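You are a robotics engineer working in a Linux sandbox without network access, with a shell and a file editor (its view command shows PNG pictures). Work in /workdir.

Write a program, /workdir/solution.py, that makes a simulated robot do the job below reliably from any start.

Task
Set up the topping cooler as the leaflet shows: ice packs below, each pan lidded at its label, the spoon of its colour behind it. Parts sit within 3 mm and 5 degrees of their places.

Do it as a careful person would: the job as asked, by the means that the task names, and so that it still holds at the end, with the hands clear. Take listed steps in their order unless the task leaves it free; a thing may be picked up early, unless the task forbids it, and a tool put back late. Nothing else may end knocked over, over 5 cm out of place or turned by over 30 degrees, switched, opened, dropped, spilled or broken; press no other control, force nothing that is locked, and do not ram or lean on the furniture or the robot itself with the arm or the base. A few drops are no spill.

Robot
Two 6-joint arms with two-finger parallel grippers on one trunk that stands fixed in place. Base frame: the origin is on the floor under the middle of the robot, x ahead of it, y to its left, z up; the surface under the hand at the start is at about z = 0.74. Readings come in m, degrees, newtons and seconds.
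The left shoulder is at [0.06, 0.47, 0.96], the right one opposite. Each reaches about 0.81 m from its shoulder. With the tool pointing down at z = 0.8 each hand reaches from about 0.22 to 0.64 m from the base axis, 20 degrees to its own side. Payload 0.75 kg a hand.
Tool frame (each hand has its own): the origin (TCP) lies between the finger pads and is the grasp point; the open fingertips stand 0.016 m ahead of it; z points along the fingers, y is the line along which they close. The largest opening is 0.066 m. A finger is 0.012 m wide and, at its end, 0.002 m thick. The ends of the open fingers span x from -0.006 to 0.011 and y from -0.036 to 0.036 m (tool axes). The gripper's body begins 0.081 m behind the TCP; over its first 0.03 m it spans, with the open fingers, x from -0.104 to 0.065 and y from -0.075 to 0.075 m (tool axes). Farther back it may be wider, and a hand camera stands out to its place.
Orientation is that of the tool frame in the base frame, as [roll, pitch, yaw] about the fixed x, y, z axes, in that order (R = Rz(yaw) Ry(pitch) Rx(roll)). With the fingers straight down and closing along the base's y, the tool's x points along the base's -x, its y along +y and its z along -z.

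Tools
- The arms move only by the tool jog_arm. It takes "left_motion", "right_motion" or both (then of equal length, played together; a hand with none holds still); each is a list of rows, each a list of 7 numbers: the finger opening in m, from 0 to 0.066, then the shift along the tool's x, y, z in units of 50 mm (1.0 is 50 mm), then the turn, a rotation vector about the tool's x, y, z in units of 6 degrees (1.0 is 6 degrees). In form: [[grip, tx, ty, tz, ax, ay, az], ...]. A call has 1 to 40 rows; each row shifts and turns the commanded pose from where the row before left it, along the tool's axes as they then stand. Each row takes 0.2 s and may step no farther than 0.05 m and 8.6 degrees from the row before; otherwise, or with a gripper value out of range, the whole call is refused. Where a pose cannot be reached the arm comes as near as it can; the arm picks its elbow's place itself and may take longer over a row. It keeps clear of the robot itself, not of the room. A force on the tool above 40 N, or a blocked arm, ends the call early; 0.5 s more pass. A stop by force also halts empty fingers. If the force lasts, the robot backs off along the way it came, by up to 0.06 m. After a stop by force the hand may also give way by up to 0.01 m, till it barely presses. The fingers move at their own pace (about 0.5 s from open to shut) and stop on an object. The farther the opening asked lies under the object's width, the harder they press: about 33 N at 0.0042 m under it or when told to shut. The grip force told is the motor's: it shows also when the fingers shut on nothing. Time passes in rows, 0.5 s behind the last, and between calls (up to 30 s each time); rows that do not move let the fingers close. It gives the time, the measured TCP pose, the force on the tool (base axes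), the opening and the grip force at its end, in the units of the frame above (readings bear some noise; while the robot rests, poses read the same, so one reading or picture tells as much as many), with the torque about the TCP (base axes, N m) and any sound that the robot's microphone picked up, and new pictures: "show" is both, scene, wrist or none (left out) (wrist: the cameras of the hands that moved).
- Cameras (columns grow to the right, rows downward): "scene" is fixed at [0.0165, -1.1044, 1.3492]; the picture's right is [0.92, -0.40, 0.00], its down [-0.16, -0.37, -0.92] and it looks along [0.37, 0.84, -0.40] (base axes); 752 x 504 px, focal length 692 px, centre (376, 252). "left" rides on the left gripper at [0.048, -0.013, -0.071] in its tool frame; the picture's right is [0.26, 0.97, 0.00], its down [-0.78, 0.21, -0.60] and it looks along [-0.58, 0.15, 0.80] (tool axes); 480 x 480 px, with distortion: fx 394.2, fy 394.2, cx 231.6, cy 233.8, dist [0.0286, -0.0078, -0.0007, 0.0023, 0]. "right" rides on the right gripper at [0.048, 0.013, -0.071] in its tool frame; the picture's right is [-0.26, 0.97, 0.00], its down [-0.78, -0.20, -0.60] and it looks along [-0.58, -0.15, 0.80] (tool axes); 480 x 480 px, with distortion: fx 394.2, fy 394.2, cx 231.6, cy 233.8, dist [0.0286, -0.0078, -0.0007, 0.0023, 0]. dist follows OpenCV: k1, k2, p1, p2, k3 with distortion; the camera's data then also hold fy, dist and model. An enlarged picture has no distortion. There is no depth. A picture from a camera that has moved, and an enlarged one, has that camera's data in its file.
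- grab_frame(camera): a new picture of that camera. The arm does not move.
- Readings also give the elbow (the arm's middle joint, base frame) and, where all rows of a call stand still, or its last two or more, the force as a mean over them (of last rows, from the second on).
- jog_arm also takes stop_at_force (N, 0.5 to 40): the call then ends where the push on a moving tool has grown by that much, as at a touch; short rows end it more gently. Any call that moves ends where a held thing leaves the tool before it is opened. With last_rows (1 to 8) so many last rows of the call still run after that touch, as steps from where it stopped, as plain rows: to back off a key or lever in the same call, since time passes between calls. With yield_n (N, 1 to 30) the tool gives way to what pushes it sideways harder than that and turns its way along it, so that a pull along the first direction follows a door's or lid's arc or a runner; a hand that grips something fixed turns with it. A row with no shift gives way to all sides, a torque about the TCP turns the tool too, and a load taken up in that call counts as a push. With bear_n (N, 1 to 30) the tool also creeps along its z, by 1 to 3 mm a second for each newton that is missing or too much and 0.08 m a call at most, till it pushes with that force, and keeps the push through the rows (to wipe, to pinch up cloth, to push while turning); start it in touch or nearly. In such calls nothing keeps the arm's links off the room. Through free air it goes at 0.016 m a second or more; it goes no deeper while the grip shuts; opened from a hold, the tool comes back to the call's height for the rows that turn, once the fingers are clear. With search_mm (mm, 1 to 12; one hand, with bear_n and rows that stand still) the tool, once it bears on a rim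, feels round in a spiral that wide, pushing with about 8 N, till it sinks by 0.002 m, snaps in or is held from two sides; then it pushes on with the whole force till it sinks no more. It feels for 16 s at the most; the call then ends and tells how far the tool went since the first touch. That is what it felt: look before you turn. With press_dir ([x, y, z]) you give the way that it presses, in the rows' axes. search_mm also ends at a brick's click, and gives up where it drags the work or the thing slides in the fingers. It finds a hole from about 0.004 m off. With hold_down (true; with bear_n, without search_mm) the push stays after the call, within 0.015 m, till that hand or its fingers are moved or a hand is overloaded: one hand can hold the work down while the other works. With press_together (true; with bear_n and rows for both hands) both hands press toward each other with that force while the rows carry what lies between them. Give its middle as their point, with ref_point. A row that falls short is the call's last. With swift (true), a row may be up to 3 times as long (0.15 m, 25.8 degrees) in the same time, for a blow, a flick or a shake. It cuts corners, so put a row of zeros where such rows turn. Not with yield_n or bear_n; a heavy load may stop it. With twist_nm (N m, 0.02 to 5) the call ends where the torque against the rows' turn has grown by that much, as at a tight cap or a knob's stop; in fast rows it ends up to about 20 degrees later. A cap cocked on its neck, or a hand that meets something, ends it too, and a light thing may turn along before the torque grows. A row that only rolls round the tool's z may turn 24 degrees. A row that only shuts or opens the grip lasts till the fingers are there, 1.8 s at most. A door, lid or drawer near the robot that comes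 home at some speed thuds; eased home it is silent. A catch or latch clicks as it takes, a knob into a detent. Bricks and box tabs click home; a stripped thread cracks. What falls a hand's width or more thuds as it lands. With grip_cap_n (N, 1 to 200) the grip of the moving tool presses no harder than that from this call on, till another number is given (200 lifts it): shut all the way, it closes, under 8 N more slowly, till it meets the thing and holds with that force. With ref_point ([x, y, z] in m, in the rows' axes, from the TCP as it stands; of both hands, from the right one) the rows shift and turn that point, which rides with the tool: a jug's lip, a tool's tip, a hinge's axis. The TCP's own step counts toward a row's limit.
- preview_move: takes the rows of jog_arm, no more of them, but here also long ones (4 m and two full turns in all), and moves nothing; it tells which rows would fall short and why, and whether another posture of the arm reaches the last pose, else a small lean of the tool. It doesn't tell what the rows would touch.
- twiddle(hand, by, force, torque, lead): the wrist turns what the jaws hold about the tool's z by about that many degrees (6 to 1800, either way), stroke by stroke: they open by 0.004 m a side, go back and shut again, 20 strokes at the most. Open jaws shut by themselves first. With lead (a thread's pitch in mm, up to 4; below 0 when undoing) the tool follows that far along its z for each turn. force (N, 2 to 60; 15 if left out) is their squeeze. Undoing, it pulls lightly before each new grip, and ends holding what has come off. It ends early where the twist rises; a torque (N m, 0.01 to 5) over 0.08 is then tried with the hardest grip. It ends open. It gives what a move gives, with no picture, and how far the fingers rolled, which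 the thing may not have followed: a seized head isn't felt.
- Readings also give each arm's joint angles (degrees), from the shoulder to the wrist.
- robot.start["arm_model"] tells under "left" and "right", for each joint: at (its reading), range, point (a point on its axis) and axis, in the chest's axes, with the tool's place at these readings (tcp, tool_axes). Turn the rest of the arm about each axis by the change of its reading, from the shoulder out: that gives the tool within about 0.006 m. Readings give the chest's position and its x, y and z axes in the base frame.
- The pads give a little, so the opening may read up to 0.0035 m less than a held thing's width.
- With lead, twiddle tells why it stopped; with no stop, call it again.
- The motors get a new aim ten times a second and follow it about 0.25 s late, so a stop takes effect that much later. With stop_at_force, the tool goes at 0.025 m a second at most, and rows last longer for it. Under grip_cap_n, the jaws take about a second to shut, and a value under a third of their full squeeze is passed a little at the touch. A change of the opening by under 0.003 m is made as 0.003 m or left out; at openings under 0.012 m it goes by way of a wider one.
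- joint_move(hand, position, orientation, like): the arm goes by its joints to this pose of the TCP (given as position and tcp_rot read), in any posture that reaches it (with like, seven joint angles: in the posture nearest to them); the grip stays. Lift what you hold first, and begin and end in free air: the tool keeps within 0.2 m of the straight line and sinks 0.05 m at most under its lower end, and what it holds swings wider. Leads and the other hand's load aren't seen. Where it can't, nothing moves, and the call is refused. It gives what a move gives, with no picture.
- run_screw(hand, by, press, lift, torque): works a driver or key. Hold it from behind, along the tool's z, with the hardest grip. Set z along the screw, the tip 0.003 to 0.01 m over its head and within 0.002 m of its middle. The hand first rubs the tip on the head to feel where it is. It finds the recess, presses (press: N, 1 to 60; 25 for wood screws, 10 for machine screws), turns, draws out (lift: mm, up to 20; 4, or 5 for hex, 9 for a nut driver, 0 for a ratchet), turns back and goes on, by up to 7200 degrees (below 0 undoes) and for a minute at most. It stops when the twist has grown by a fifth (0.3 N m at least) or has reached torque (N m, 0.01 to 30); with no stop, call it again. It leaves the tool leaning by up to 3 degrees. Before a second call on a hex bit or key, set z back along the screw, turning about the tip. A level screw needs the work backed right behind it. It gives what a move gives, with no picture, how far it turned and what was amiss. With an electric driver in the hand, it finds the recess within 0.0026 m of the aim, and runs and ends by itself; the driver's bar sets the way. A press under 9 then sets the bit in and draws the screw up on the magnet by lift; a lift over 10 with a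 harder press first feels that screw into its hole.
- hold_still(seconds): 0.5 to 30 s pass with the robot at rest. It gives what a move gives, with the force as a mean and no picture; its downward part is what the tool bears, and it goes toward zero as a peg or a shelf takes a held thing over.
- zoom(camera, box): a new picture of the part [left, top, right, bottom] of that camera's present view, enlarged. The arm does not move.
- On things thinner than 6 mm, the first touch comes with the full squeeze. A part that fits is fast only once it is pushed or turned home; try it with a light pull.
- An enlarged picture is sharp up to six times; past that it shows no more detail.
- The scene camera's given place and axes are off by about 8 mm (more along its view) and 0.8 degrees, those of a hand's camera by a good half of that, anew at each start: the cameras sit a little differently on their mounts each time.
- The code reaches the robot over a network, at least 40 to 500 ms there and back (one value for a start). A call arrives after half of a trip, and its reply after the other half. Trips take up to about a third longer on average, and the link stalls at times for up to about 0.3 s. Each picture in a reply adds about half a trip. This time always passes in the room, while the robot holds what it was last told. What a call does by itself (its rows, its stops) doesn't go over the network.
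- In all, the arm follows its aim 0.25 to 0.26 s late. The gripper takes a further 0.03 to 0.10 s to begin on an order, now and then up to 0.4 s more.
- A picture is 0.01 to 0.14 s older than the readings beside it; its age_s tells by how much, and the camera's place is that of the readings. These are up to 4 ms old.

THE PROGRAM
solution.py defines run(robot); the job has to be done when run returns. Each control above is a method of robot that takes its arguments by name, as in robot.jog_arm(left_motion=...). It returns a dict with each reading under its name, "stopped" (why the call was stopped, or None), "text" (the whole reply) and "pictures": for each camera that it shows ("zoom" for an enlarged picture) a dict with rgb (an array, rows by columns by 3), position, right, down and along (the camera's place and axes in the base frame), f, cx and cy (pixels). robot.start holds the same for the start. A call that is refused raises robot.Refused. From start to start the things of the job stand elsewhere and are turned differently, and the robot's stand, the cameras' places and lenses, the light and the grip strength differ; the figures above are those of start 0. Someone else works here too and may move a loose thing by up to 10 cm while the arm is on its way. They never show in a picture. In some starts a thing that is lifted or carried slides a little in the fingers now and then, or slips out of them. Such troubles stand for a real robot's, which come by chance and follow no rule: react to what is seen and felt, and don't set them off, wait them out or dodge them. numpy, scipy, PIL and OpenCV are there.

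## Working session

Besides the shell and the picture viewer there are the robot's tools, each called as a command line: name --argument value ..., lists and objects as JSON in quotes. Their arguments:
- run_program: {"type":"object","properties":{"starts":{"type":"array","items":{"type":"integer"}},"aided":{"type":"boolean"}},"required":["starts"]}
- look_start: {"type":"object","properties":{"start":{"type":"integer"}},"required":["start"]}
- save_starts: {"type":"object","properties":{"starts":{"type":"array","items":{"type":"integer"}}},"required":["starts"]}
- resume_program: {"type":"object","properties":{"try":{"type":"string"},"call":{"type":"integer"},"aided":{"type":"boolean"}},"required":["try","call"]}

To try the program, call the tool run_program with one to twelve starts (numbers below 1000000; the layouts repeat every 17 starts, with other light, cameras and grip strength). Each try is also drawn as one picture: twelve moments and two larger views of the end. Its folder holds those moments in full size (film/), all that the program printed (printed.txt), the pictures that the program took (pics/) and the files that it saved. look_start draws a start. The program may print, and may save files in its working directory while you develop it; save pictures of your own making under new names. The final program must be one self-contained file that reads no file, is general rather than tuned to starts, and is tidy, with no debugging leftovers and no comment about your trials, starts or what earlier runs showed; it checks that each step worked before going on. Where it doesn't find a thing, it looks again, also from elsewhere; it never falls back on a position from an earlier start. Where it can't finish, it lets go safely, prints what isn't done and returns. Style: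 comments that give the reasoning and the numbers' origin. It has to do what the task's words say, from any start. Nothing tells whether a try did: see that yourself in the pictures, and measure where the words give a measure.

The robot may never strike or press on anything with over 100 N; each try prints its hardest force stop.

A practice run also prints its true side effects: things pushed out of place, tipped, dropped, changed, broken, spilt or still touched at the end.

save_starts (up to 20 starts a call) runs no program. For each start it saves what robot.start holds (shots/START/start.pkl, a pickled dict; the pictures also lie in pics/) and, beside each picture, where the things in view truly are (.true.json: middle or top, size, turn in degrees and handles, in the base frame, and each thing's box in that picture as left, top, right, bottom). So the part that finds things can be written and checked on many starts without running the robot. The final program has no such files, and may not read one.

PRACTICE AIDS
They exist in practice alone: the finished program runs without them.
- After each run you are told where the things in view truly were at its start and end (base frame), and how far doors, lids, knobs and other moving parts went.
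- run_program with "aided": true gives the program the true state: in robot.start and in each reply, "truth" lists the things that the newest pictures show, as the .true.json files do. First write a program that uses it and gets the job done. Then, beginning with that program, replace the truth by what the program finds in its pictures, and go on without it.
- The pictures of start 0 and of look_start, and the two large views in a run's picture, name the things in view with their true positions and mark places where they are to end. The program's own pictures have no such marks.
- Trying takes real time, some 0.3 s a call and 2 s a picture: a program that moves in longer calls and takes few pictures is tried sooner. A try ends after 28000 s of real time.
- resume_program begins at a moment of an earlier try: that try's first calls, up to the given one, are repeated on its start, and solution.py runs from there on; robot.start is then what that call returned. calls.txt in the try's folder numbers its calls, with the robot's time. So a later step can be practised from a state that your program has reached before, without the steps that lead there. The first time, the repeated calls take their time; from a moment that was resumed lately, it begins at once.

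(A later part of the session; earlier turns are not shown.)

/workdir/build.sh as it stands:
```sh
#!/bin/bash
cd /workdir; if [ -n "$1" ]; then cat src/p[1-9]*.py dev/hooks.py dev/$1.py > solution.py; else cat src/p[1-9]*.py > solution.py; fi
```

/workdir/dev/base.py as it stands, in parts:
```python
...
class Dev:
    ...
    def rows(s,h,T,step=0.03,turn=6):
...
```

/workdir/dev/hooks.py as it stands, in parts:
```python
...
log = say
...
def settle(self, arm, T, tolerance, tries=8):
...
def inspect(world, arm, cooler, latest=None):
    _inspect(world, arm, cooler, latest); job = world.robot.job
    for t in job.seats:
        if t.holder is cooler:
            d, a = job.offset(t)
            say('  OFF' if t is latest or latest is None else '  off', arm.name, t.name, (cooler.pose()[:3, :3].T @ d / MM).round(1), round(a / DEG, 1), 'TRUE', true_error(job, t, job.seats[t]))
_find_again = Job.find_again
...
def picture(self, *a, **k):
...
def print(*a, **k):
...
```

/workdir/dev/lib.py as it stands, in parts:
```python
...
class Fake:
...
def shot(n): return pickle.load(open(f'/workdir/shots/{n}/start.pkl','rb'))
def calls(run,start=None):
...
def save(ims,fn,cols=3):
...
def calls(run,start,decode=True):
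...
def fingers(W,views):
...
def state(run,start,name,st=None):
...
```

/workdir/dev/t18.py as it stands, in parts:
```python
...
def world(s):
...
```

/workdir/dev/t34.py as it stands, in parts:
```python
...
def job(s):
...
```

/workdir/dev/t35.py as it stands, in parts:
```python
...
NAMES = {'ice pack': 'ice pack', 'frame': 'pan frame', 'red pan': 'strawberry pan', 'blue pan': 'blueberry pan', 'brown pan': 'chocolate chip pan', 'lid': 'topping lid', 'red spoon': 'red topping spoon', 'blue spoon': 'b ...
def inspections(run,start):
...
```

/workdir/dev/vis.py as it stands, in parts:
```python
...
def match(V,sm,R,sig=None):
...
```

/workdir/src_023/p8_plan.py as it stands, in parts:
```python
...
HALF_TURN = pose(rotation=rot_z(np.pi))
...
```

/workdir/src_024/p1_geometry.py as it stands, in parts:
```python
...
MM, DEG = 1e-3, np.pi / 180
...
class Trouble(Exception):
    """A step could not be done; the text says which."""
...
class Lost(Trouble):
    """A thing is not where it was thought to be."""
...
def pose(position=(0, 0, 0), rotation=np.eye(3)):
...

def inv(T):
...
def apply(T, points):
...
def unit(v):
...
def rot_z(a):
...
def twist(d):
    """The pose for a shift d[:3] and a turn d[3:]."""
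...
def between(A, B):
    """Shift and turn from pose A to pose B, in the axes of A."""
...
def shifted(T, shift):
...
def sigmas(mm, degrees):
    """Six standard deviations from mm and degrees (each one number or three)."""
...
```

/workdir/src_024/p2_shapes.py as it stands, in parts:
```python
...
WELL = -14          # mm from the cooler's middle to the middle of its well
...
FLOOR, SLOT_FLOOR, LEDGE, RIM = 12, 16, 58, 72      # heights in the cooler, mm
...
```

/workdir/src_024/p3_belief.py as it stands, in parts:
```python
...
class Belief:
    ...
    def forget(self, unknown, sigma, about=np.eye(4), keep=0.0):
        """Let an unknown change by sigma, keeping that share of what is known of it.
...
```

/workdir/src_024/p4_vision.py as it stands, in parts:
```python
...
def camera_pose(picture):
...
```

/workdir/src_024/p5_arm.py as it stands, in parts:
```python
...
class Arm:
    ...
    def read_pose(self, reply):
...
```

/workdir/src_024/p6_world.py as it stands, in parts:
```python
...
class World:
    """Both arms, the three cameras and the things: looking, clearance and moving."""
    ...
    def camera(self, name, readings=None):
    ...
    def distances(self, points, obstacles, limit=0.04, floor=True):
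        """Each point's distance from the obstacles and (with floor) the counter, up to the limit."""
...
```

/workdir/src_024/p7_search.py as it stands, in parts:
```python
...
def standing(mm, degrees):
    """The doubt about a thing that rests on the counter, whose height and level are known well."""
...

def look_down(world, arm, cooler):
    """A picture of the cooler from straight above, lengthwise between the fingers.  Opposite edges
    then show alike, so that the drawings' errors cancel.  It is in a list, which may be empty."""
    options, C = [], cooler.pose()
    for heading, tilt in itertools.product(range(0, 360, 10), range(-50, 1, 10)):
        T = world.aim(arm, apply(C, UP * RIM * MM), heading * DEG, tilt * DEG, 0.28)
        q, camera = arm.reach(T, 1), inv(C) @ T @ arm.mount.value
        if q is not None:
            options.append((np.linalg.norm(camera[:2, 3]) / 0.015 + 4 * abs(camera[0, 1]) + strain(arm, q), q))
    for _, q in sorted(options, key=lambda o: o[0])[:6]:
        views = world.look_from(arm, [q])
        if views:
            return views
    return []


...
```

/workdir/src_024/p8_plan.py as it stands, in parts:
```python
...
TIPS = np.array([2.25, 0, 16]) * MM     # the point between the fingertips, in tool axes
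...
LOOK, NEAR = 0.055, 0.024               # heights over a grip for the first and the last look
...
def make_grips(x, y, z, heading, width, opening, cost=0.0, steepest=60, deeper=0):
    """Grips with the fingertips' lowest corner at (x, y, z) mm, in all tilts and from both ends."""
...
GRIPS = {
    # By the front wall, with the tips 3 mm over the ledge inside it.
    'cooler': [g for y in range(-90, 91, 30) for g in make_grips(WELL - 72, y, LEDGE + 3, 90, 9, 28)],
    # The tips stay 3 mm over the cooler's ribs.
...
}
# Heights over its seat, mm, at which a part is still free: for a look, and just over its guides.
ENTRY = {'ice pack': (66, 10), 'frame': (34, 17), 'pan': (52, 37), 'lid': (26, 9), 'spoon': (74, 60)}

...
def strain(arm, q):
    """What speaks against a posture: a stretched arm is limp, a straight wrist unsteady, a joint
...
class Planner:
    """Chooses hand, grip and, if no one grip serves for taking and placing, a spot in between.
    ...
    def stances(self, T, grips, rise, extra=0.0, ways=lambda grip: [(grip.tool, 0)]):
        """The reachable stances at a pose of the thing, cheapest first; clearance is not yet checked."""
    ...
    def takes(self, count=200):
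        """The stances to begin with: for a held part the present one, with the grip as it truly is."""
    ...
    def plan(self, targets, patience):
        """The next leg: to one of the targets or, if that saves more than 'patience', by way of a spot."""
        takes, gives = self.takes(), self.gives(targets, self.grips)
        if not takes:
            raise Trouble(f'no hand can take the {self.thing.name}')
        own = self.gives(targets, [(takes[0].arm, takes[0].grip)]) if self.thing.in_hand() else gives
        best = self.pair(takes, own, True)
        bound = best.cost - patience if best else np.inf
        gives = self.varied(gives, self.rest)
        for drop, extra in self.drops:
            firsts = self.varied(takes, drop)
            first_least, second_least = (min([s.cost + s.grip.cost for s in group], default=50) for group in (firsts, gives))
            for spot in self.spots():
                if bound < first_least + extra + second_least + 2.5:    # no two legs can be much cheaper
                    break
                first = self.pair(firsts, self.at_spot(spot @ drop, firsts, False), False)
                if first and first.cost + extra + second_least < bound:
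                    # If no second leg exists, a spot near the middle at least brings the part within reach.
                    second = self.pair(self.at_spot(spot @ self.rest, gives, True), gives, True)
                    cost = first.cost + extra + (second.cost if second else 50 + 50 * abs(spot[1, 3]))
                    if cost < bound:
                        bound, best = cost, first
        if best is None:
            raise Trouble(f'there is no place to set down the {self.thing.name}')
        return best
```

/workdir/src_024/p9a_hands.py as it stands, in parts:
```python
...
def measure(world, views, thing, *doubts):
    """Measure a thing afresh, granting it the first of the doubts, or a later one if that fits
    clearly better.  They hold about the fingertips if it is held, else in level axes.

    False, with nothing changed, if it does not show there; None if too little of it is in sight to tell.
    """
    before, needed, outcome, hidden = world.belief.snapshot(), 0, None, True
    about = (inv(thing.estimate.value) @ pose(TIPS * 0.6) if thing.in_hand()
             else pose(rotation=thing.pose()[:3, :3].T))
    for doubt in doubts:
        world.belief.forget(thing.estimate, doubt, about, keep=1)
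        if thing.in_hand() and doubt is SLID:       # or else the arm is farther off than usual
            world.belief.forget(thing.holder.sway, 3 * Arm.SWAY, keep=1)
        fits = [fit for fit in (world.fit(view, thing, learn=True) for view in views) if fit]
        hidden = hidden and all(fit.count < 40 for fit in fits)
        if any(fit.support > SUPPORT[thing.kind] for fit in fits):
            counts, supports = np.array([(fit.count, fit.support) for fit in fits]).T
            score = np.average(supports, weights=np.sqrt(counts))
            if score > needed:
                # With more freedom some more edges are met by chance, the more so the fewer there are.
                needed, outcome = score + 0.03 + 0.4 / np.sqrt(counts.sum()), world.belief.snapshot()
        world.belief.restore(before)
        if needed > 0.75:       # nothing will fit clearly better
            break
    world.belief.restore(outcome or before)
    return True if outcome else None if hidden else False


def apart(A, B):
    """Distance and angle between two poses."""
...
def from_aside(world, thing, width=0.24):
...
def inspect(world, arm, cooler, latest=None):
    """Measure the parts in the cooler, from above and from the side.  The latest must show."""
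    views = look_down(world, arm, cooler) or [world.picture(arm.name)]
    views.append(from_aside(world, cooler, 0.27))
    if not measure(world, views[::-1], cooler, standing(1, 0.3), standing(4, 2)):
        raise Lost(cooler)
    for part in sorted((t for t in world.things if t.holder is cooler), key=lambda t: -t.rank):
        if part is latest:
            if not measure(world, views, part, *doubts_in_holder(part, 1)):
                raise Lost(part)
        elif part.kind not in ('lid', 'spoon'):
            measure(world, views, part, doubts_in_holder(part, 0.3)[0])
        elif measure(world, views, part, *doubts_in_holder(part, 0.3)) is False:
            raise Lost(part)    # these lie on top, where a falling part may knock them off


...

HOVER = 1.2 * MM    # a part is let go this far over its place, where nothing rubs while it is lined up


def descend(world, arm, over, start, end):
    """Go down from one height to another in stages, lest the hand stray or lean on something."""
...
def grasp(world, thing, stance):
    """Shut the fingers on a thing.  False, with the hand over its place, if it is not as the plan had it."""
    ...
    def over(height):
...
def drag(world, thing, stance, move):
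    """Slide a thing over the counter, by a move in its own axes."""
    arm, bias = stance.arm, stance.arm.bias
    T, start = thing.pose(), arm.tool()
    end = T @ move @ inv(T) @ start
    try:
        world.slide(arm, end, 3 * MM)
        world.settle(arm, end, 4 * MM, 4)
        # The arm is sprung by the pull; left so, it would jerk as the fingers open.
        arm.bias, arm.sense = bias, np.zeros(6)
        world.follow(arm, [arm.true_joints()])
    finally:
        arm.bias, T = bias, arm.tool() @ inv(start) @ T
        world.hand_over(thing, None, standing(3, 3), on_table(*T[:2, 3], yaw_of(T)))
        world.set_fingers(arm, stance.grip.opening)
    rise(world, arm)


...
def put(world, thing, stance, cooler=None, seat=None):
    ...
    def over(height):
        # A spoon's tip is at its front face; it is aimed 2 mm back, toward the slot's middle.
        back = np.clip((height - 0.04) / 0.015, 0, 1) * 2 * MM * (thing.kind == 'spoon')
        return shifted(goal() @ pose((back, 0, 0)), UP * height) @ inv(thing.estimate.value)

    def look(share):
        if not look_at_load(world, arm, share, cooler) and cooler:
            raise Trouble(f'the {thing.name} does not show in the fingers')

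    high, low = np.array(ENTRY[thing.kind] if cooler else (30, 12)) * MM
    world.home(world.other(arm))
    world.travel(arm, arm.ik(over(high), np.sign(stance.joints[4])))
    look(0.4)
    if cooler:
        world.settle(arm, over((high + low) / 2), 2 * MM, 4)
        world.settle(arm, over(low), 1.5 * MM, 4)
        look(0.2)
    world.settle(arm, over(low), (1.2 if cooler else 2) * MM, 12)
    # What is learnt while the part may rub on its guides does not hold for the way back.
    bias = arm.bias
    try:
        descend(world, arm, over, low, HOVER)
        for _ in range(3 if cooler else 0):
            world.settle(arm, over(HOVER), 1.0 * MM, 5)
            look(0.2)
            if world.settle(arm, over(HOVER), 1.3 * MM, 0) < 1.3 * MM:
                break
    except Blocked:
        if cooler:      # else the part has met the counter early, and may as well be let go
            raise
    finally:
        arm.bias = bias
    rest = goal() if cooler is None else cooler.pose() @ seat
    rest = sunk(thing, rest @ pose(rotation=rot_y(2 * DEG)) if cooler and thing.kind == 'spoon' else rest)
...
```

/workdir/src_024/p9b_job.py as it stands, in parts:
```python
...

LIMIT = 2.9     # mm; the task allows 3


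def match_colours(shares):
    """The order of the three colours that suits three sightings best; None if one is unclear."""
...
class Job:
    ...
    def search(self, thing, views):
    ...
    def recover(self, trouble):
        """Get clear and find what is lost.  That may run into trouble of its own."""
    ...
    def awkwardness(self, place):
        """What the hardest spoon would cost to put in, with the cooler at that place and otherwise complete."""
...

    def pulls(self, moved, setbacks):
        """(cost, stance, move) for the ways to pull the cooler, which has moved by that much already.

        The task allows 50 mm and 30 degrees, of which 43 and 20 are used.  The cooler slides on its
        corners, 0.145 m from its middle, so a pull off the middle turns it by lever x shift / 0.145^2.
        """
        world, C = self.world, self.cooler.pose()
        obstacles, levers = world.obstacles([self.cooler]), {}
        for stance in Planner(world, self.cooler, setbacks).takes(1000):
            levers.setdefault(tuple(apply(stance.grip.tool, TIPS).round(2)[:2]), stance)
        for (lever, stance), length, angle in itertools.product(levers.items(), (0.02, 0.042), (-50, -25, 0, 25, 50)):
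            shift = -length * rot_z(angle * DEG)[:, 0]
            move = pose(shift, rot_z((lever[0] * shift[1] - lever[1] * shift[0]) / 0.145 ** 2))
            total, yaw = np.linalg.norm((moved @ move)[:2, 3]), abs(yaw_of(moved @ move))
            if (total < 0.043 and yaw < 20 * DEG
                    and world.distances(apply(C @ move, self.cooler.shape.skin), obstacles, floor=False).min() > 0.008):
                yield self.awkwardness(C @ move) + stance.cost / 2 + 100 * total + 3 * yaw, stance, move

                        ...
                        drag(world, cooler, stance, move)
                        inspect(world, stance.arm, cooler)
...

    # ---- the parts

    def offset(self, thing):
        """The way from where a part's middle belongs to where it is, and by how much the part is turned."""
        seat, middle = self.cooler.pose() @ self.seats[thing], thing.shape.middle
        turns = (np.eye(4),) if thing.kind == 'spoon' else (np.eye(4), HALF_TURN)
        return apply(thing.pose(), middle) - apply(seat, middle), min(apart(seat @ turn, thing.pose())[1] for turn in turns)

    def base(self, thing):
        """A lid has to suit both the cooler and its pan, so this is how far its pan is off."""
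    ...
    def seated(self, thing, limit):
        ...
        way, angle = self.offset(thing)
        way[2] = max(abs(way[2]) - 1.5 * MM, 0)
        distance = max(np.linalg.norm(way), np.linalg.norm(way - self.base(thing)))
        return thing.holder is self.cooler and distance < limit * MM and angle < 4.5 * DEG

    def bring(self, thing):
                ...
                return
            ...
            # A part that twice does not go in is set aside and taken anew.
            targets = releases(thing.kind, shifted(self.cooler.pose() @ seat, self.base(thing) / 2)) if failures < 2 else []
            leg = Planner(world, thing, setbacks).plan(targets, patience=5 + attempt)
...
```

```bash
cd /workdir/dev && cat > t38.py <<'E'
from lib import *
for s in (10,6):
    st,cs=calls(24,s,False);W=World(Fake(st))
    for name,arm in W.arms.items():
        last=None;rows=[];nxt=[];pend=None
        for k,(n,kw,r) in enumerate(cs):
            if not r: continue
            if name+'_position' in r:
                T=arm.read_pose(r);m=np.array(kw.get(name+'_motion',[[0]*7]));last=T;nrows=len(m);step=np.linalg.norm(m[:,1:4].sum(0))*50
                if pend is not None and name+'_motion' not in kw: nxt.append(np.r_[between(pend[0],pend[1])[:3],between(pend[0],T)[:3]]*1e3)
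                pend=None
            elif kw.get('camera')==name and n=='grab_frame' and last is not None:
                pic=camera_pose(r['pictures'][name])@inv(arm.given_mount);rows.append(np.r_[k+1,nrows,step,between(last,pic)/sigmas(1,1),(pic[:3,3]-last[:3,3])*1e3]);pend=last,pic
        R=np.array(rows);print(s,name,len(R),'tool mean',R[:,3:9].mean(0).round(2),'sd',R[:,3:9].std(0).round(2),'base mean',R[:,9:].mean(0).round(2),R[:,9:].std(0).round(2))
        if (s,name)==(10,'right'): print(R[(R[:,0]>450)&(R[:,0]<512)].round(2))
        if nxt: print(np.array(nxt)[:4].round(1))
E
python3 t38.py
```

```text
10 left 74 tool mean [-0.77  0.18 -0.49 -0.04 -0.   -0.01] sd [0.41 0.32 0.3  0.04 0.04 0.03] base mean [-0.78 -0.13 -0.07] [0.61 0.29 0.37]
10 right 138 tool mean [-1.5  -0.47 -0.34 -0.02 -0.04  0.03] sd [0.69 0.46 0.31 0.04 0.03 0.03] base mean [-1.35 -0.17 -0.46] [0.84 0.67 0.39]
[[451.    27.   140.16  -1.4   -1.12  -0.2   -0.07  -0.06   0.07  -1.09  -1.4   -0.34]
 [455.     3.    15.26  -0.97  -1.2   -0.09  -0.08  -0.02   0.06  -1.17  -0.95  -0.34]
 [460.     2.     1.77  -1.04  -1.03  -0.26  -0.06   0.     0.02  -1.02  -1.07  -0.18]
 [463.     2.    16.05  -0.93  -1.24   0.08   0.02  -0.01   0.03  -1.2   -0.86  -0.49]
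 [467.     2.     7.48  -1.69  -1.08  -0.35   0.06  -0.06   0.12  -1.06  -1.71  -0.32]
 [474.     2.     0.    -1.42  -1.05   0.     0.04  -0.     0.02  -1.17  -0.87  -0.99]
 [479.     5.     2.52  -2.15  -0.31  -0.39  -0.05   0.01  -0.03  -2.13   0.24  -0.52]
 [482.     4.    47.19  -2.13  -0.39  -0.49  -0.05  -0.09   0.02  -2.15   0.33  -0.42]
 [487.     3.    12.13  -1.99  -0.46  -0.44  -0.02   0.01  -0.    -2.01   0.38  -0.41]
 [492.     4.    42.99  -2.02  -0.29  -0.43   0.    -0.07   0.05  -2.03   0.19  -0.42]
 [494.     3.    18.93  -2.18  -0.45  -0.41  -0.02  -0.08   0.05  -2.17   0.37  -0.49]
 [499.     3.    26.86  -2.    -0.28  -0.19   0.01  -0.08   0.03  -1.91   0.23  -0.64]
 [507.     2.     4.09  -1.78  -0.75  -0.42  -0.09  -0.05   0.06  -1.83   0.67  -0.32]
 [510.     2.    19.51  -2.01  -0.17  -0.75  -0.07  -0.03   0.06  -2.15   0.08  -0.13]]
6 left 106 tool mean [-0.18 -0.6  -0.08  0.02  0.02  0.03] sd [0.39 0.46 0.25 0.05 0.04 0.03] base mean [-0.14  0.65 -0.16] [0.33 0.45 0.23]
6 right 80 tool mean [ 0.26 -1.43 -0.31  0.04  0.07  0.06] sd [0.43 0.77 0.33 0.05 0.05 0.04] base mean [-0.22  1.22  0.37] [0.59 0.96 0.38]
```

```bash
cd /workdir/dev && cat > t39.py <<'E'
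from t35 import *
from collections import Counter
Z={'ice pack':.762,'frame':.804,'pan':.806,'lid':.843,'spoon':.821};res={k:[] for k in Z}
run=int(sys.argv[1])
for s in map(int,sys.argv[2:]):
    st,cs=calls(run,s,False);pics=[int(m[1]) for l in open(f'/workdir/runs/{run:03d}_start{s}/log.txt') if (m:=re.match(r'\s+picture (\d+) scene',l))]
    for ins in inspections(run,s):
        L=[p for p in ins['parts'] if p[0]]
        if len(L)!=1 or L[0][2] is None: continue
        n=max(p for p in pics if p<ins['pics'][0][0]);J=state(run,s,f'pic{n:04d}');t=[a.load for a in J.world.arms.values() if a.load]
        if not t: continue
        t=t[0];ts=[x for x in cs[n-1][2]['truth'] if x['name']==NAMES[t.name]]
        if not ts: continue
        x=min(ts,key=lambda x:np.linalg.norm(x['centre']-apply(t.pose(),t.shape.middle)))
        res[t.kind].append((round((x['centre'][2]-Z[t.kind])*1e3),np.linalg.norm(L[0][2][:2]-(2.1*(t.kind=='spoon'),0))))
for k,r in res.items():
    r=np.array(r);print(k,{int(z):(int((r[:,0]==z).sum()),r[r[:,0]==z,1].mean().round(1).item()) for z in sorted(set(r[:,0]))})
E
python3 t39.py 24 3 5 6 8 9 10
```

```text
ice pack {0: (1, 0.0), 1: (6, 1.3), 2: (3, 1.4), 3: (1, 1.0), 4: (2, 1.6), 6: (1, 0.0)}
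frame {0: (1, 1.4), 1: (3, 0.1), 2: (1, 1.3), 6: (1, 1.0)}
pan {0: (6, 1.2), 1: (9, 1.0), 2: (5, 0.9), 3: (7, 1.5), 4: (2, 2.3)}
lid {0: (4, 3.6), 1: (6, 1.2), 2: (6, 1.6), 3: (2, 1.5), 4: (6, 1.0)}
spoon {0: (9, 1.2), 1: (4, 3.4), 2: (2, 0.0), 3: (4, 1.1), 4: (1, 2.0)}
```

```bash
cd /workdir && python3 - <<'E'
def edit(p,*pairs):
    s=open(p).read()
    for a,b in pairs:
        assert s.count(a)==1,(p,a,s.count(a))
        s=s.replace(a,b)
    open(p,'w').write(s)
edit('src/p9a_hands.py',
("""    clearly better.  They hold about the fingertips if it is held, else in level axes.

""","""    clearly better.  They hold about the fingertips if it is held, else in level axes.  The first
    view may settle on the wrong one of two close edges, so the views are tried in both orders.

"""),
("""    for doubt in doubts:
        world.belief.forget(thing.estimate, doubt, about, keep=1)""","""    for doubt, order in itertools.product(doubts, (1, -1)[:len(views)]):
        world.belief.forget(thing.estimate, doubt, about, keep=1)"""),
("for view in views) if fit]\n        hidden","for view in views[::order]) if fit]\n        hidden"),
("""    \"\"\"Measure the parts in the cooler, from above and from the side.  The latest must show.\"\"\"
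    views = look_down(world, arm, cooler) or [world.picture(arm.name)]
    views.append(from_aside(world, cooler, 0.27))
    if not measure(world, views[::-1], cooler, standing(1, 0.3), standing(4, 2)):
        raise Lost(cooler)
    for part in sorted((t for t in world.things if t.holder is cooler), key=lambda t: -t.rank):
""","""    \"\"\"Measure the parts in the cooler; the latest must show.  The scene camera looks along the
    cooler, so a hand looks from above or, to see if the spoons lean sideways, from the front.\"\"\"
    parts = sorted((t for t in world.things if t.holder is cooler), key=lambda t: -t.rank)
    views = look_down(world, arm, cooler, 0.18 * any(part.kind == 'spoon' for part in parts)) or [world.picture(arm.name)]
    views.insert(0, from_aside(world, cooler, 0.27))
    if not measure(world, views, cooler, standing(1, 0.3), standing(4, 2)):
        raise Lost(cooler)
    for part in parts:
"""),
("""HOVER = 1.2 * MM    # a part is let go this far over its place, where nothing rubs while it is lined up


""",""),
("high, low = np.array(ENTRY[thing.kind] if cooler else (30, 12)) * MM","high, low, hover = np.array(ENTRY[thing.kind] if cooler else (30, 12, 1.2)) * MM"),
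("descend(world, arm, over, low, HOVER)","descend(world, arm, over, low, hover)"),
("world.settle(arm, over(HOVER), 1.0 * MM, 5)","world.settle(arm, over(hover), 1.0 * MM, 5)"),
("world.settle(arm, over(HOVER), 1.3 * MM, 0)","world.settle(arm, over(hover), 1.3 * MM, 0)"),
("world.settle(arm, end, 4 * MM, 4)","world.settle(arm, end, 4 * MM, 9)"),
)
edit('src/p8_plan.py',
("""# Heights over its seat, mm, at which a part is still free: for a look, and just over its guides.
ENTRY = {'ice pack': (66, 10), 'frame': (34, 17), 'pan': (52, 37), 'lid': (26, 9), 'spoon': (74, 60)}""",
"""# Heights of a part over its seat, mm: for a look, just over its guides, and for letting go.  The
# height is kept to 2 mm only, and a part that touches its seat can no longer be lined up.
ENTRY = {'ice pack': (66, 10, 2), 'frame': (34, 17, 2), 'pan': (52, 37, 2), 'lid': (26, 9, 3), 'spoon': (74, 60, 1.2)}"""),
("""    # By the front wall, with the tips 3 mm over the ledge inside it.
    'cooler': [g for y in range(-90, 91, 30) for g in make_grips(WELL - 72, y, LEDGE + 3, 90, 9, 28)],""",
"""    # By the front wall or a side wall, with the tips 3 mm over the ledge inside it.
    'cooler': [g for y in range(-90, 91, 30) for g in make_grips(WELL - 72, y, LEDGE + 3, 90, 9, 28)]
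              + [g for x in (-40, 0, 40) for y in (-127, 127) for g in make_grips(WELL + x, y, LEDGE + 3, 0, 9, 28)],"""),
("""            raise Trouble(f'no hand can take the {self.thing.name}')
""","""            raise Trouble(f'no hand can take the {self.thing.name}')
        if targets and not gives:
            raise Trouble(f'no hand gets to the place of the {self.thing.name}')
"""),
)
edit('src/p7_search.py',
("""def look_down(world, arm, cooler):
    \"\"\"A picture of the cooler from straight above, lengthwise between the fingers.  Opposite edges
    then show alike, so that the drawings' errors cancel.  It is in a list, which may be empty.\"\"\"""",
"""def look_down(world, arm, cooler, front=0.0):
    \"\"\"A picture of the cooler from straight above, or from that far in front.  Opposite edges then
    show alike, so that the drawings' errors cancel.  It is in a list, which may be empty.\"\"\""""),
("range(-50, 1, 10)):","range(-50, 21, 10)):"),
("""            options.append((np.linalg.norm(camera[:2, 3]) / 0.015 + 4 * abs(camera[0, 1]) + strain(arm, q), q))""",
"""            crosswise = abs(camera[0, 1])       # lengthwise it fits between the fingers
            options.append((np.linalg.norm(camera[:2, 3] + (front, 0)) / 0.015 + 4 * crosswise + strain(arm, q), q))"""),
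)
s=open('src/p9b_job.py').read()
a=s.index("    def pulls(self, moved, setbacks):"); b=s.index("    # ---- the parts")
s=s[:a]+'''    def slides_freely(self, move):
        """Is there 5 mm of room round the cooler as it shifts and turns by that much?"""
        C, obstacles = self.cooler.pose(), self.world.obstacles([self.cooler])
        points = np.concatenate([apply(C @ twist(move * share), self.cooler.shape.skin) for share in (0.5, 1)])
        return self.world.distances(points, obstacles, floor=False).min() > 5 * MM

    def better_move(self):
        """The shift and turn of the cooler that is most worth its while, also if only 4/5 of it is made.
        It stays well inside the 50 mm and 30 degrees that the task allows."""
        C, best = self.cooler.pose(), np.zeros(6)
        bound = self.awkwardness(C)
        for length, angle, yaw in itertools.product((0.02, 0.028, 0.036), (0, -25, 25, -50, 50), range(-21, 22, 7)):
            move = np.r_[-length * rot_z(angle * DEG)[:, 0], 0, 0, yaw * DEG]
            cost = 1 + 60 * length + abs(yaw) / 10
            if cost + 1.5 < bound and self.slides_freely(move):     # no spoon costs less than 1.5
                cost += max(self.awkwardness(C @ twist(move * share)) for share in (0.8, 1))
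                if cost < bound:
                    bound, best = cost, move
        return best

    def pulls(self, move, setbacks):
        """(cost, stance, move) for the pulls that do most of a move of the cooler.

        It slides on its corners, RADIUS from its middle, so a pull turns it by lever x shift / RADIUS^2.
        """
        planner, wanted = Planner(self.world, self.cooler, setbacks), move[[0, 1, 5]] * (1, 1, RADIUS)
        for stance in planner.takes(1000):
            x, y = apply(stance.grip.tool, TIPS)[:2] / RADIUS
            locked = unit((y, -x, 1))       # the way that it cannot be moved by this grip
            made = wanted - locked * (locked @ wanted)
            part = np.r_[made[:2], 0, 0, 0, made[2] / RADIUS]
            ends = planner.stances(stance.thing @ twist(part), [(stance.arm, stance.grip)], LOOK)
            if np.linalg.norm(made) > 5 * MM and planner.best(ends, True, 1) and self.slides_freely(part):
                yield abs(locked @ wanted) / (3 * MM) + stance.cost, stance, part

    def draw_near(self):
        """The spoon slots lie at the very end of the arms' reach, or beyond it, where the arms are
        limp.  So the empty cooler is drawn a little nearer if that helps much."""
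        world, cooler, setbacks = self.world, self.cooler, []
        place = cooler.pose() @ twist(self.better_move())
        enough = self.awkwardness(place) + 0.7
        for _ in range(8):
            move = between(cooler.pose(), place)
            if np.linalg.norm(move[:2]) < 9 * MM and abs(move[5]) < 6 * DEG and self.awkwardness(cooler.pose()) < enough:
                return
            _, stance, move = min(self.pulls(move, setbacks), key=lambda p: p[0], default=(0, None, None))
            if stance is None:
                return
            try:
                if grasp(world, cooler, stance):
                    drag(world, cooler, stance, twist(move))
                    inspect(world, stance.arm, cooler)
            except Trouble as trouble:
                setbacks.append((stance.joints, 4))
                self.recover(trouble)
                if apart(place, cooler.pose())[0] > 0.05:       # someone has put it elsewhere
                    place = cooler.pose() @ twist(self.better_move())
                    enough = self.awkwardness(place) + 0.7

'''+s[b:]
s=s.replace("LIMIT = 2.9     # mm; the task allows 3\n","LIMIT = 2.9     # mm; the task allows 3\nRADIUS = 0.145  # from the cooler's middle to its corners\nLEANING = 2.1 * MM      # a spoon leans back against its slot, which puts its middle this far off\n")
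a="""        way[2] = max(abs(way[2]) - 1.5 * MM, 0)
"""
assert a in s
s=s.replace(a,a+"""        if thing.kind == 'spoon' and abs(way[0] - LEANING) < 1.2 * MM:
            way[0] = LEANING
""")
a="""        seat, middle = self.cooler.pose() @ self.seats[thing], thing.shape.middle
        turns = (np.eye(4),) if thing.kind == 'spoon' else (np.eye(4), HALF_TURN)
        return apply(thing.pose(), middle) - apply(seat, middle), min(apart(seat @ turn, thing.pose())[1] for turn in turns)
"""
assert a in s
s=s.replace(a,"""        T, seat, middle = inv(self.cooler.pose()) @ thing.pose(), self.seats[thing], thing.shape.middle
        turns = (np.eye(4),) if thing.kind == 'spoon' else (np.eye(4), HALF_TURN)
        return apply(T, middle) - apply(seat, middle), min(apart(seat @ turn, T)[1] for turn in turns)
""")
s=s.replace('''"""The way from where a part's middle belongs to where it is, and by how much the part is turned."""''','''"""How far a part's middle is off its place, in the cooler's axes, and by how much the part is turned."""''')
a="shifted(self.cooler.pose() @ seat, self.base(thing) / 2)"
assert a in s
s=s.replace(a,"self.cooler.pose() @ shifted(seat, self.base(thing) / 2)")
open('src/p9b_job.py','w').write(s)
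edit('dev/hooks.py',("(cooler.pose()[:3, :3].T @ d / MM).round(1)","(d / MM).round(1)"))
E
cd dev; cat > t40.py <<'E'
from t34 import *
for s in map(int,sys.argv[1:]):
  for shift in (0,0.01):
    J,W,c=job(s)
    for t in W.things: t.estimate.value=shifted(t.pose(),(shift,0,0))
    C=c.pose();t0=time.time();w0=J.awkwardness(C);out=[]
    def drag(world,thing,stance,move):
        m=between(np.eye(4),move);out.append(f"{stance.arm.name[0]}{(apply(stance.grip.tool,TIPS)[:2]*1e3).round().astype(int)}:{(m[:2]*1e3).round().astype(int)},{m[5]/DEG:.0f}");thing.estimate.value=thing.pose()@twist(m*.85)
    lib.drag=drag;lib.grasp=lambda *a:True;lib.inspect=lambda *a:0;J.draw_near();m=between(C,c.pose())
    print(s,shift,round(w0,1),'->',round(J.awkwardness(c.pose()),1),(m[:2]*1e3).round(),round(m[5]/DEG),*out,f'{time.time()-t0:.0f}s',flush=True)
E
(python3 t40.py 0 1 3 4 2 8 10 12 > o1.txt & python3 t40.py 6 7 5 9 11 13 14 15 16 > o2.txt; wait); cat o1.txt o2.txt
```

```text
0 0 11.0 -> 4.3 [-16.  -7.] 0 l[-86 -30]:[-18  -8],0 25s
0 0.01 38.0 -> 2.0 [-14.  23.] -17 r[ -54 -127]:[-32  27],-15 l[-54 127]:[15  3],-6 28s
1 0 4.2 -> 4.2 [0. 0.] 0 3s
1 0.01 5.0 -> 5.0 [0. 0.] 0 9s
3 0 39.6 -> 4.0 [-14.  23.] -17 r[ -54 -127]:[-32  27],-15 l[-54 127]:[15  3],-6 32s
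3 0.01 40.0 -> 4.1 [-32.  18.] -16 l[-14 127]:[ 7 20],-3 r[ -54 -127]:[-45  -1],-15 29s
4 0 3.6 -> 3.6 [0. 0.] 0 1s
4 0.01 4.1 -> 4.1 [0. 0.] 0 2s
2 0 11.0 -> 4.1 [-11. -13.] 0 r[-86 -90]:[-13 -15],0 15s
2 0.01 38.0 -> 4.8 [-11. -13.] 0 r[-86 -90]:[-13 -15],0 16s
8 0 11.0 -> 4.1 [-11. -13.] 0 r[-86 -90]:[-13 -15],0 30s
8 0.01 38.0 -> 4.1 [-16. -18.] 0 r[-86 -90]:[-19 -21],0 34s
10 0 4.2 -> 4.2 [0. 0.] 0 4s
10 0.01 5.0 -> 5.0 [0. 0.] 0 13s
12 0 3.6 -> 3.6 [0. 0.] 0 1s
12 0.01 4.1 -> 4.1 [0. 0.] 0 2s
6 0 6.0 -> 2.7 [-16.  18.] 0 l[-86  90]:[-19  21],-0 24s
6 0.01 10.8 -> 3.9 [-11.  13.] 0 l[-86  90]:[-13  15],-0 31s
7 0 39.0 -> 4.8 [-31.  -1.] 5 l[-86  60]:[-37  -1],6 30s
7 0.01 39.4 -> 8.2 [-32.  -1.] 11 l[-54 127]:[-38  -1],13 31s
5 0 3.6 -> 3.6 [0. 0.] 0 1s
5 0.01 4.1 -> 4.1 [0. 0.] 0 2s
9 0 6.0 -> 2.7 [-16.  18.] 0 l[-86  90]:[-19  21],-0 17s
9 0.01 10.8 -> 3.9 [-11.  13.] 0 l[-86  90]:[-13  15],-0 19s
11 0 6.0 -> 2.7 [-16.  18.] 0 l[-86  90]:[-19  21],-0 27s
11 0.01 10.8 -> 3.9 [-11.  13.] 0 l[-86  90]:[-13  15],-0 35s
13 0 11.0 -> 4.1 [-11. -13.] 0 r[-86 -90]:[-13 -15],0 41s
13 0.01 38.0 -> 4.1 [-16. -18.] 0 r[-86 -90]:[-19 -21],0 46s
14 0 4.2 -> 4.2 [0. 0.] 0 4s
14 0.01 5.0 -> 5.0 [0. 0.] 0 14s
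15 0 3.6 -> 3.6 [0. 0.] 0 1s
15 0.01 4.1 -> 4.1 [0. 0.] 0 2s
16 0 4.2 -> 4.2 [0. 0.] 0 4s
16 0.01 5.0 -> 5.0 [0. 0.] 0 14s
```

```bash
cd /workdir/dev && python3 - <<'E'
import cv2,numpy as np
ims=[cv2.imread(f'/workdir/runs/{p}.jpg') for p in ('024_start5/ov/0751','024_start5/ov/0754','024_start5/ov/0766','024_start5/ov/0767','024_start9/ov/0677')]
ims[3]=ims[3][:480,100:580]
ims.append(cv2.imread('/workdir/runs/024_start5/ov/0769.jpg'))
cv2.imwrite('m0.png',np.vstack([np.hstack(ims[:3]),np.hstack(ims[3:])]))
E
n=$(grep -n "LEG call 737" ../runs/024_start5/log.txt | cut -d: -f1); sed -n "$((n)),$((n+26))p" ../runs/024_start5/log.txt | grep -E "see brown|picture|leg" | cut -c1-170
```

```text
   picture 740 left
    see brown spoon True l31:0.82 [-0.4 -0.4 -0.1 -0.2  0.5 -0.5]
   picture 742 left
    see brown spoon True l40:0.82 [-0.   0.1  0.6  0.2 -0.1 -0.1]
   picture 748 left
    see brown spoon True l49:0.82 [-0.1  0.4  0.7  0.2 -0.1 -0.2]
   picture 751 left
leg call 751 t=1254 brown spoon left g=0.0 at [0.383 0.506 0.816] c=0.0 tilt=54F q=[  19  -21  153 -100   21  -64] -> seat [0.631 0.03  0.757] c=3.8 tilt=58F q=[-48  62  
   picture 754 left
```

View /workdir/dev/m0.png

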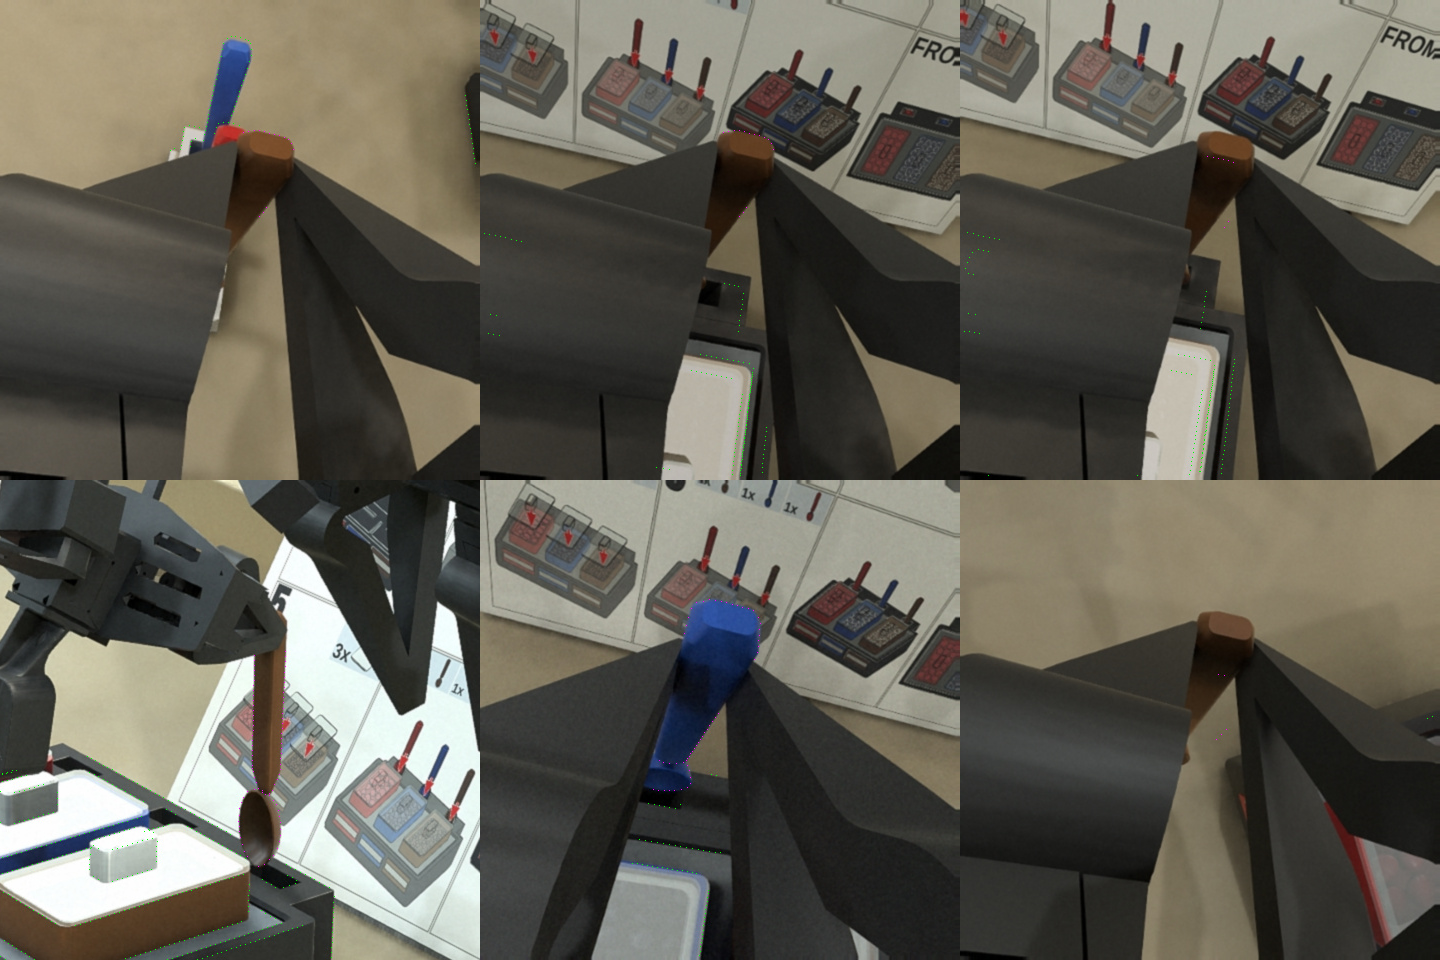

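```bash
cd /workdir/dev && python3 - <<'E'
from lib import *
for s in range(17):
    st=shot(s);W=World(Fake(st));o=[]
    for n,a in W.arms.items():
        M=a.given_mount;o+=[(M[:3,3]*1e3).round().astype(int),M[:3,2].round(2),round(st['pictures'][n]['f'])]
    print(s,*o,W.scene.value[:3,3].round(2),round(st['pictures']['scene']['f']))
E
```

```text
0 [ 48 -13 -71] [-0.58  0.15  0.8 ] 394 [ 49  12 -70] [-0.58 -0.15  0.8 ] 394 [ 0.02 -1.1   1.35] 692
1 [ 49 -13 -71] [-0.58  0.15  0.8 ] 394 [ 49  13 -70] [-0.58 -0.15  0.8 ] 394 [ 0.25 -1.02  1.17] 692
2 [ 48 -13 -70] [-0.58  0.15  0.8 ] 394 [ 48  13 -70] [-0.58 -0.15  0.8 ] 394 [ 0.07 -0.88  1.19] 692
3 [ 48 -13 -71] [-0.58  0.15  0.8 ] 394 [ 48  13 -70] [-0.58 -0.15  0.8 ] 394 [ 0.33 -0.84  1.32] 640
4 [ 49 -13 -70] [-0.58  0.15  0.8 ] 394 [ 49  12 -70] [-0.58 -0.15  0.8 ] 394 [ 0.19 -0.86  1.19] 692
5 [ 47 -12 -71] [-0.58  0.15  0.8 ] 394 [ 47  13 -70] [-0.58 -0.15  0.8 ] 394 [-0.45 -1.24  1.6 ] 692
6 [ 48 -12 -71] [-0.58  0.15  0.8 ] 394 [ 48  14 -70] [-0.58 -0.15  0.8 ] 394 [-0.05  1.18  1.36] 692
7 [ 47 -13 -71] [-0.58  0.15  0.8 ] 394 [ 46  12 -69] [-0.58 -0.15  0.8 ] 394 [-0.06 -0.88  1.23] 692
8 [ 48 -13 -71] [-0.58  0.15  0.8 ] 394 [ 48  12 -71] [-0.58 -0.15  0.8 ] 394 [ 0.14 -0.93  1.24] 692
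9 [ 48 -12 -71] [-0.58  0.15  0.8 ] 394 [ 48  14 -71] [-0.58 -0.15  0.8 ] 394 [ 0.1  -0.8   1.22] 605
10 [ 49 -13 -70] [-0.58  0.15  0.8 ] 394 [ 49  13 -70] [-0.58 -0.15  0.8 ] 394 [-0.02 -0.92  1.2 ] 692
11 [ 48 -13 -71] [-0.58  0.15  0.8 ] 394 [ 49  13 -71] [-0.58 -0.15  0.8 ] 394 [0.02 0.87 1.2 ] 692
12 [ 48 -12 -71] [-0.58  0.15  0.8 ] 394 [ 48  13 -71] [-0.58 -0.15  0.8 ] 394 [ 0.1  -0.82  1.19] 692
13 [ 48 -13 -71] [-0.58  0.15  0.8 ] 394 [ 49  13 -70] [-0.58 -0.15  0.8 ] 394 [0.14 0.91 1.3 ] 676
14 [ 48 -12 -71] [-0.58  0.15  0.8 ] 394 [ 47  13 -70] [-0.58 -0.15  0.8 ] 394 [ 0.16 -0.89  1.19] 624
15 [ 48 -12 -70] [-0.58  0.15  0.8 ] 394 [ 49  13 -70] [-0.58 -0.15  0.8 ] 394 [ 0.01 -0.82  1.21] 692
16 [ 48 -13 -71] [-0.58  0.15  0.8 ] 394 [ 48  13 -70] [-0.58 -0.15  0.8 ] 394 [-0.17 -1.11  1.38] 692
```

```bash
cd /workdir && for d in runs/02[34]_start*; do echo $d $(grep -E "see [a-z]+ spoon" $d/log.txt | wc -l) $(grep -E "see [a-z]+ spoon \w+ [lr]- s" $d/log.txt | wc -l)  $(grep -E "see [a-z]+ spoon \w+ [lr](1[0-9]|2[0-4]):" $d/log.txt | wc -l); done; cd dev; cat > t41.py <<'E'
from lib import *
import re
ims=[]
for run,s in [(23,0),(23,1),(23,2),(23,4),(23,7),(24,3),(24,5),(24,6),(24,8),(24,9),(24,10)]:
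    L=open(f'/workdir/runs/{run:03d}_start{s}/log.txt').read();m=re.search(r'leg call (\d+) t=\d+ (\w+ spoon) (\w+)',L);n=int(m[1])
    J=state(run,s,f'leg{n:04d}') if run==24 else None
    if run==23:
        class Job2: pass
        J=state(run,s,f'leg{n:04d}')
    a=J.world.arms[m[3]];d=between(a.given_mount,a.mount.value)[:3]*1e3
    im=cv2.imread(f'/workdir/runs/{run:03d}_start{s}/ov/{n:04d}.jpg')[...,::-1].copy();im=cv2.resize(im,(300,300));cv2.putText(im,f'{s} {d.round(0)}',(5,20),0,.6,(255,255,0),2);ims.append((d[2],im))
save([i for _,i in sorted(ims,key=lambda x:x[0])],'m0.png',4)
E
python3 t41.py
```

```text
runs/023_start0 35 0 12
runs/023_start1 50 1 5
runs/023_start2 35 1 7
runs/023_start3 22 1 0
runs/023_start4 34 0 10
runs/023_start7 58 1 15
runs/024_start10 55 11 11
runs/024_start3 128 0 1
runs/024_start5 79 18 9
runs/024_start6 65 9 13
runs/024_start8 48 7 10
runs/024_start9 76 7 26
```

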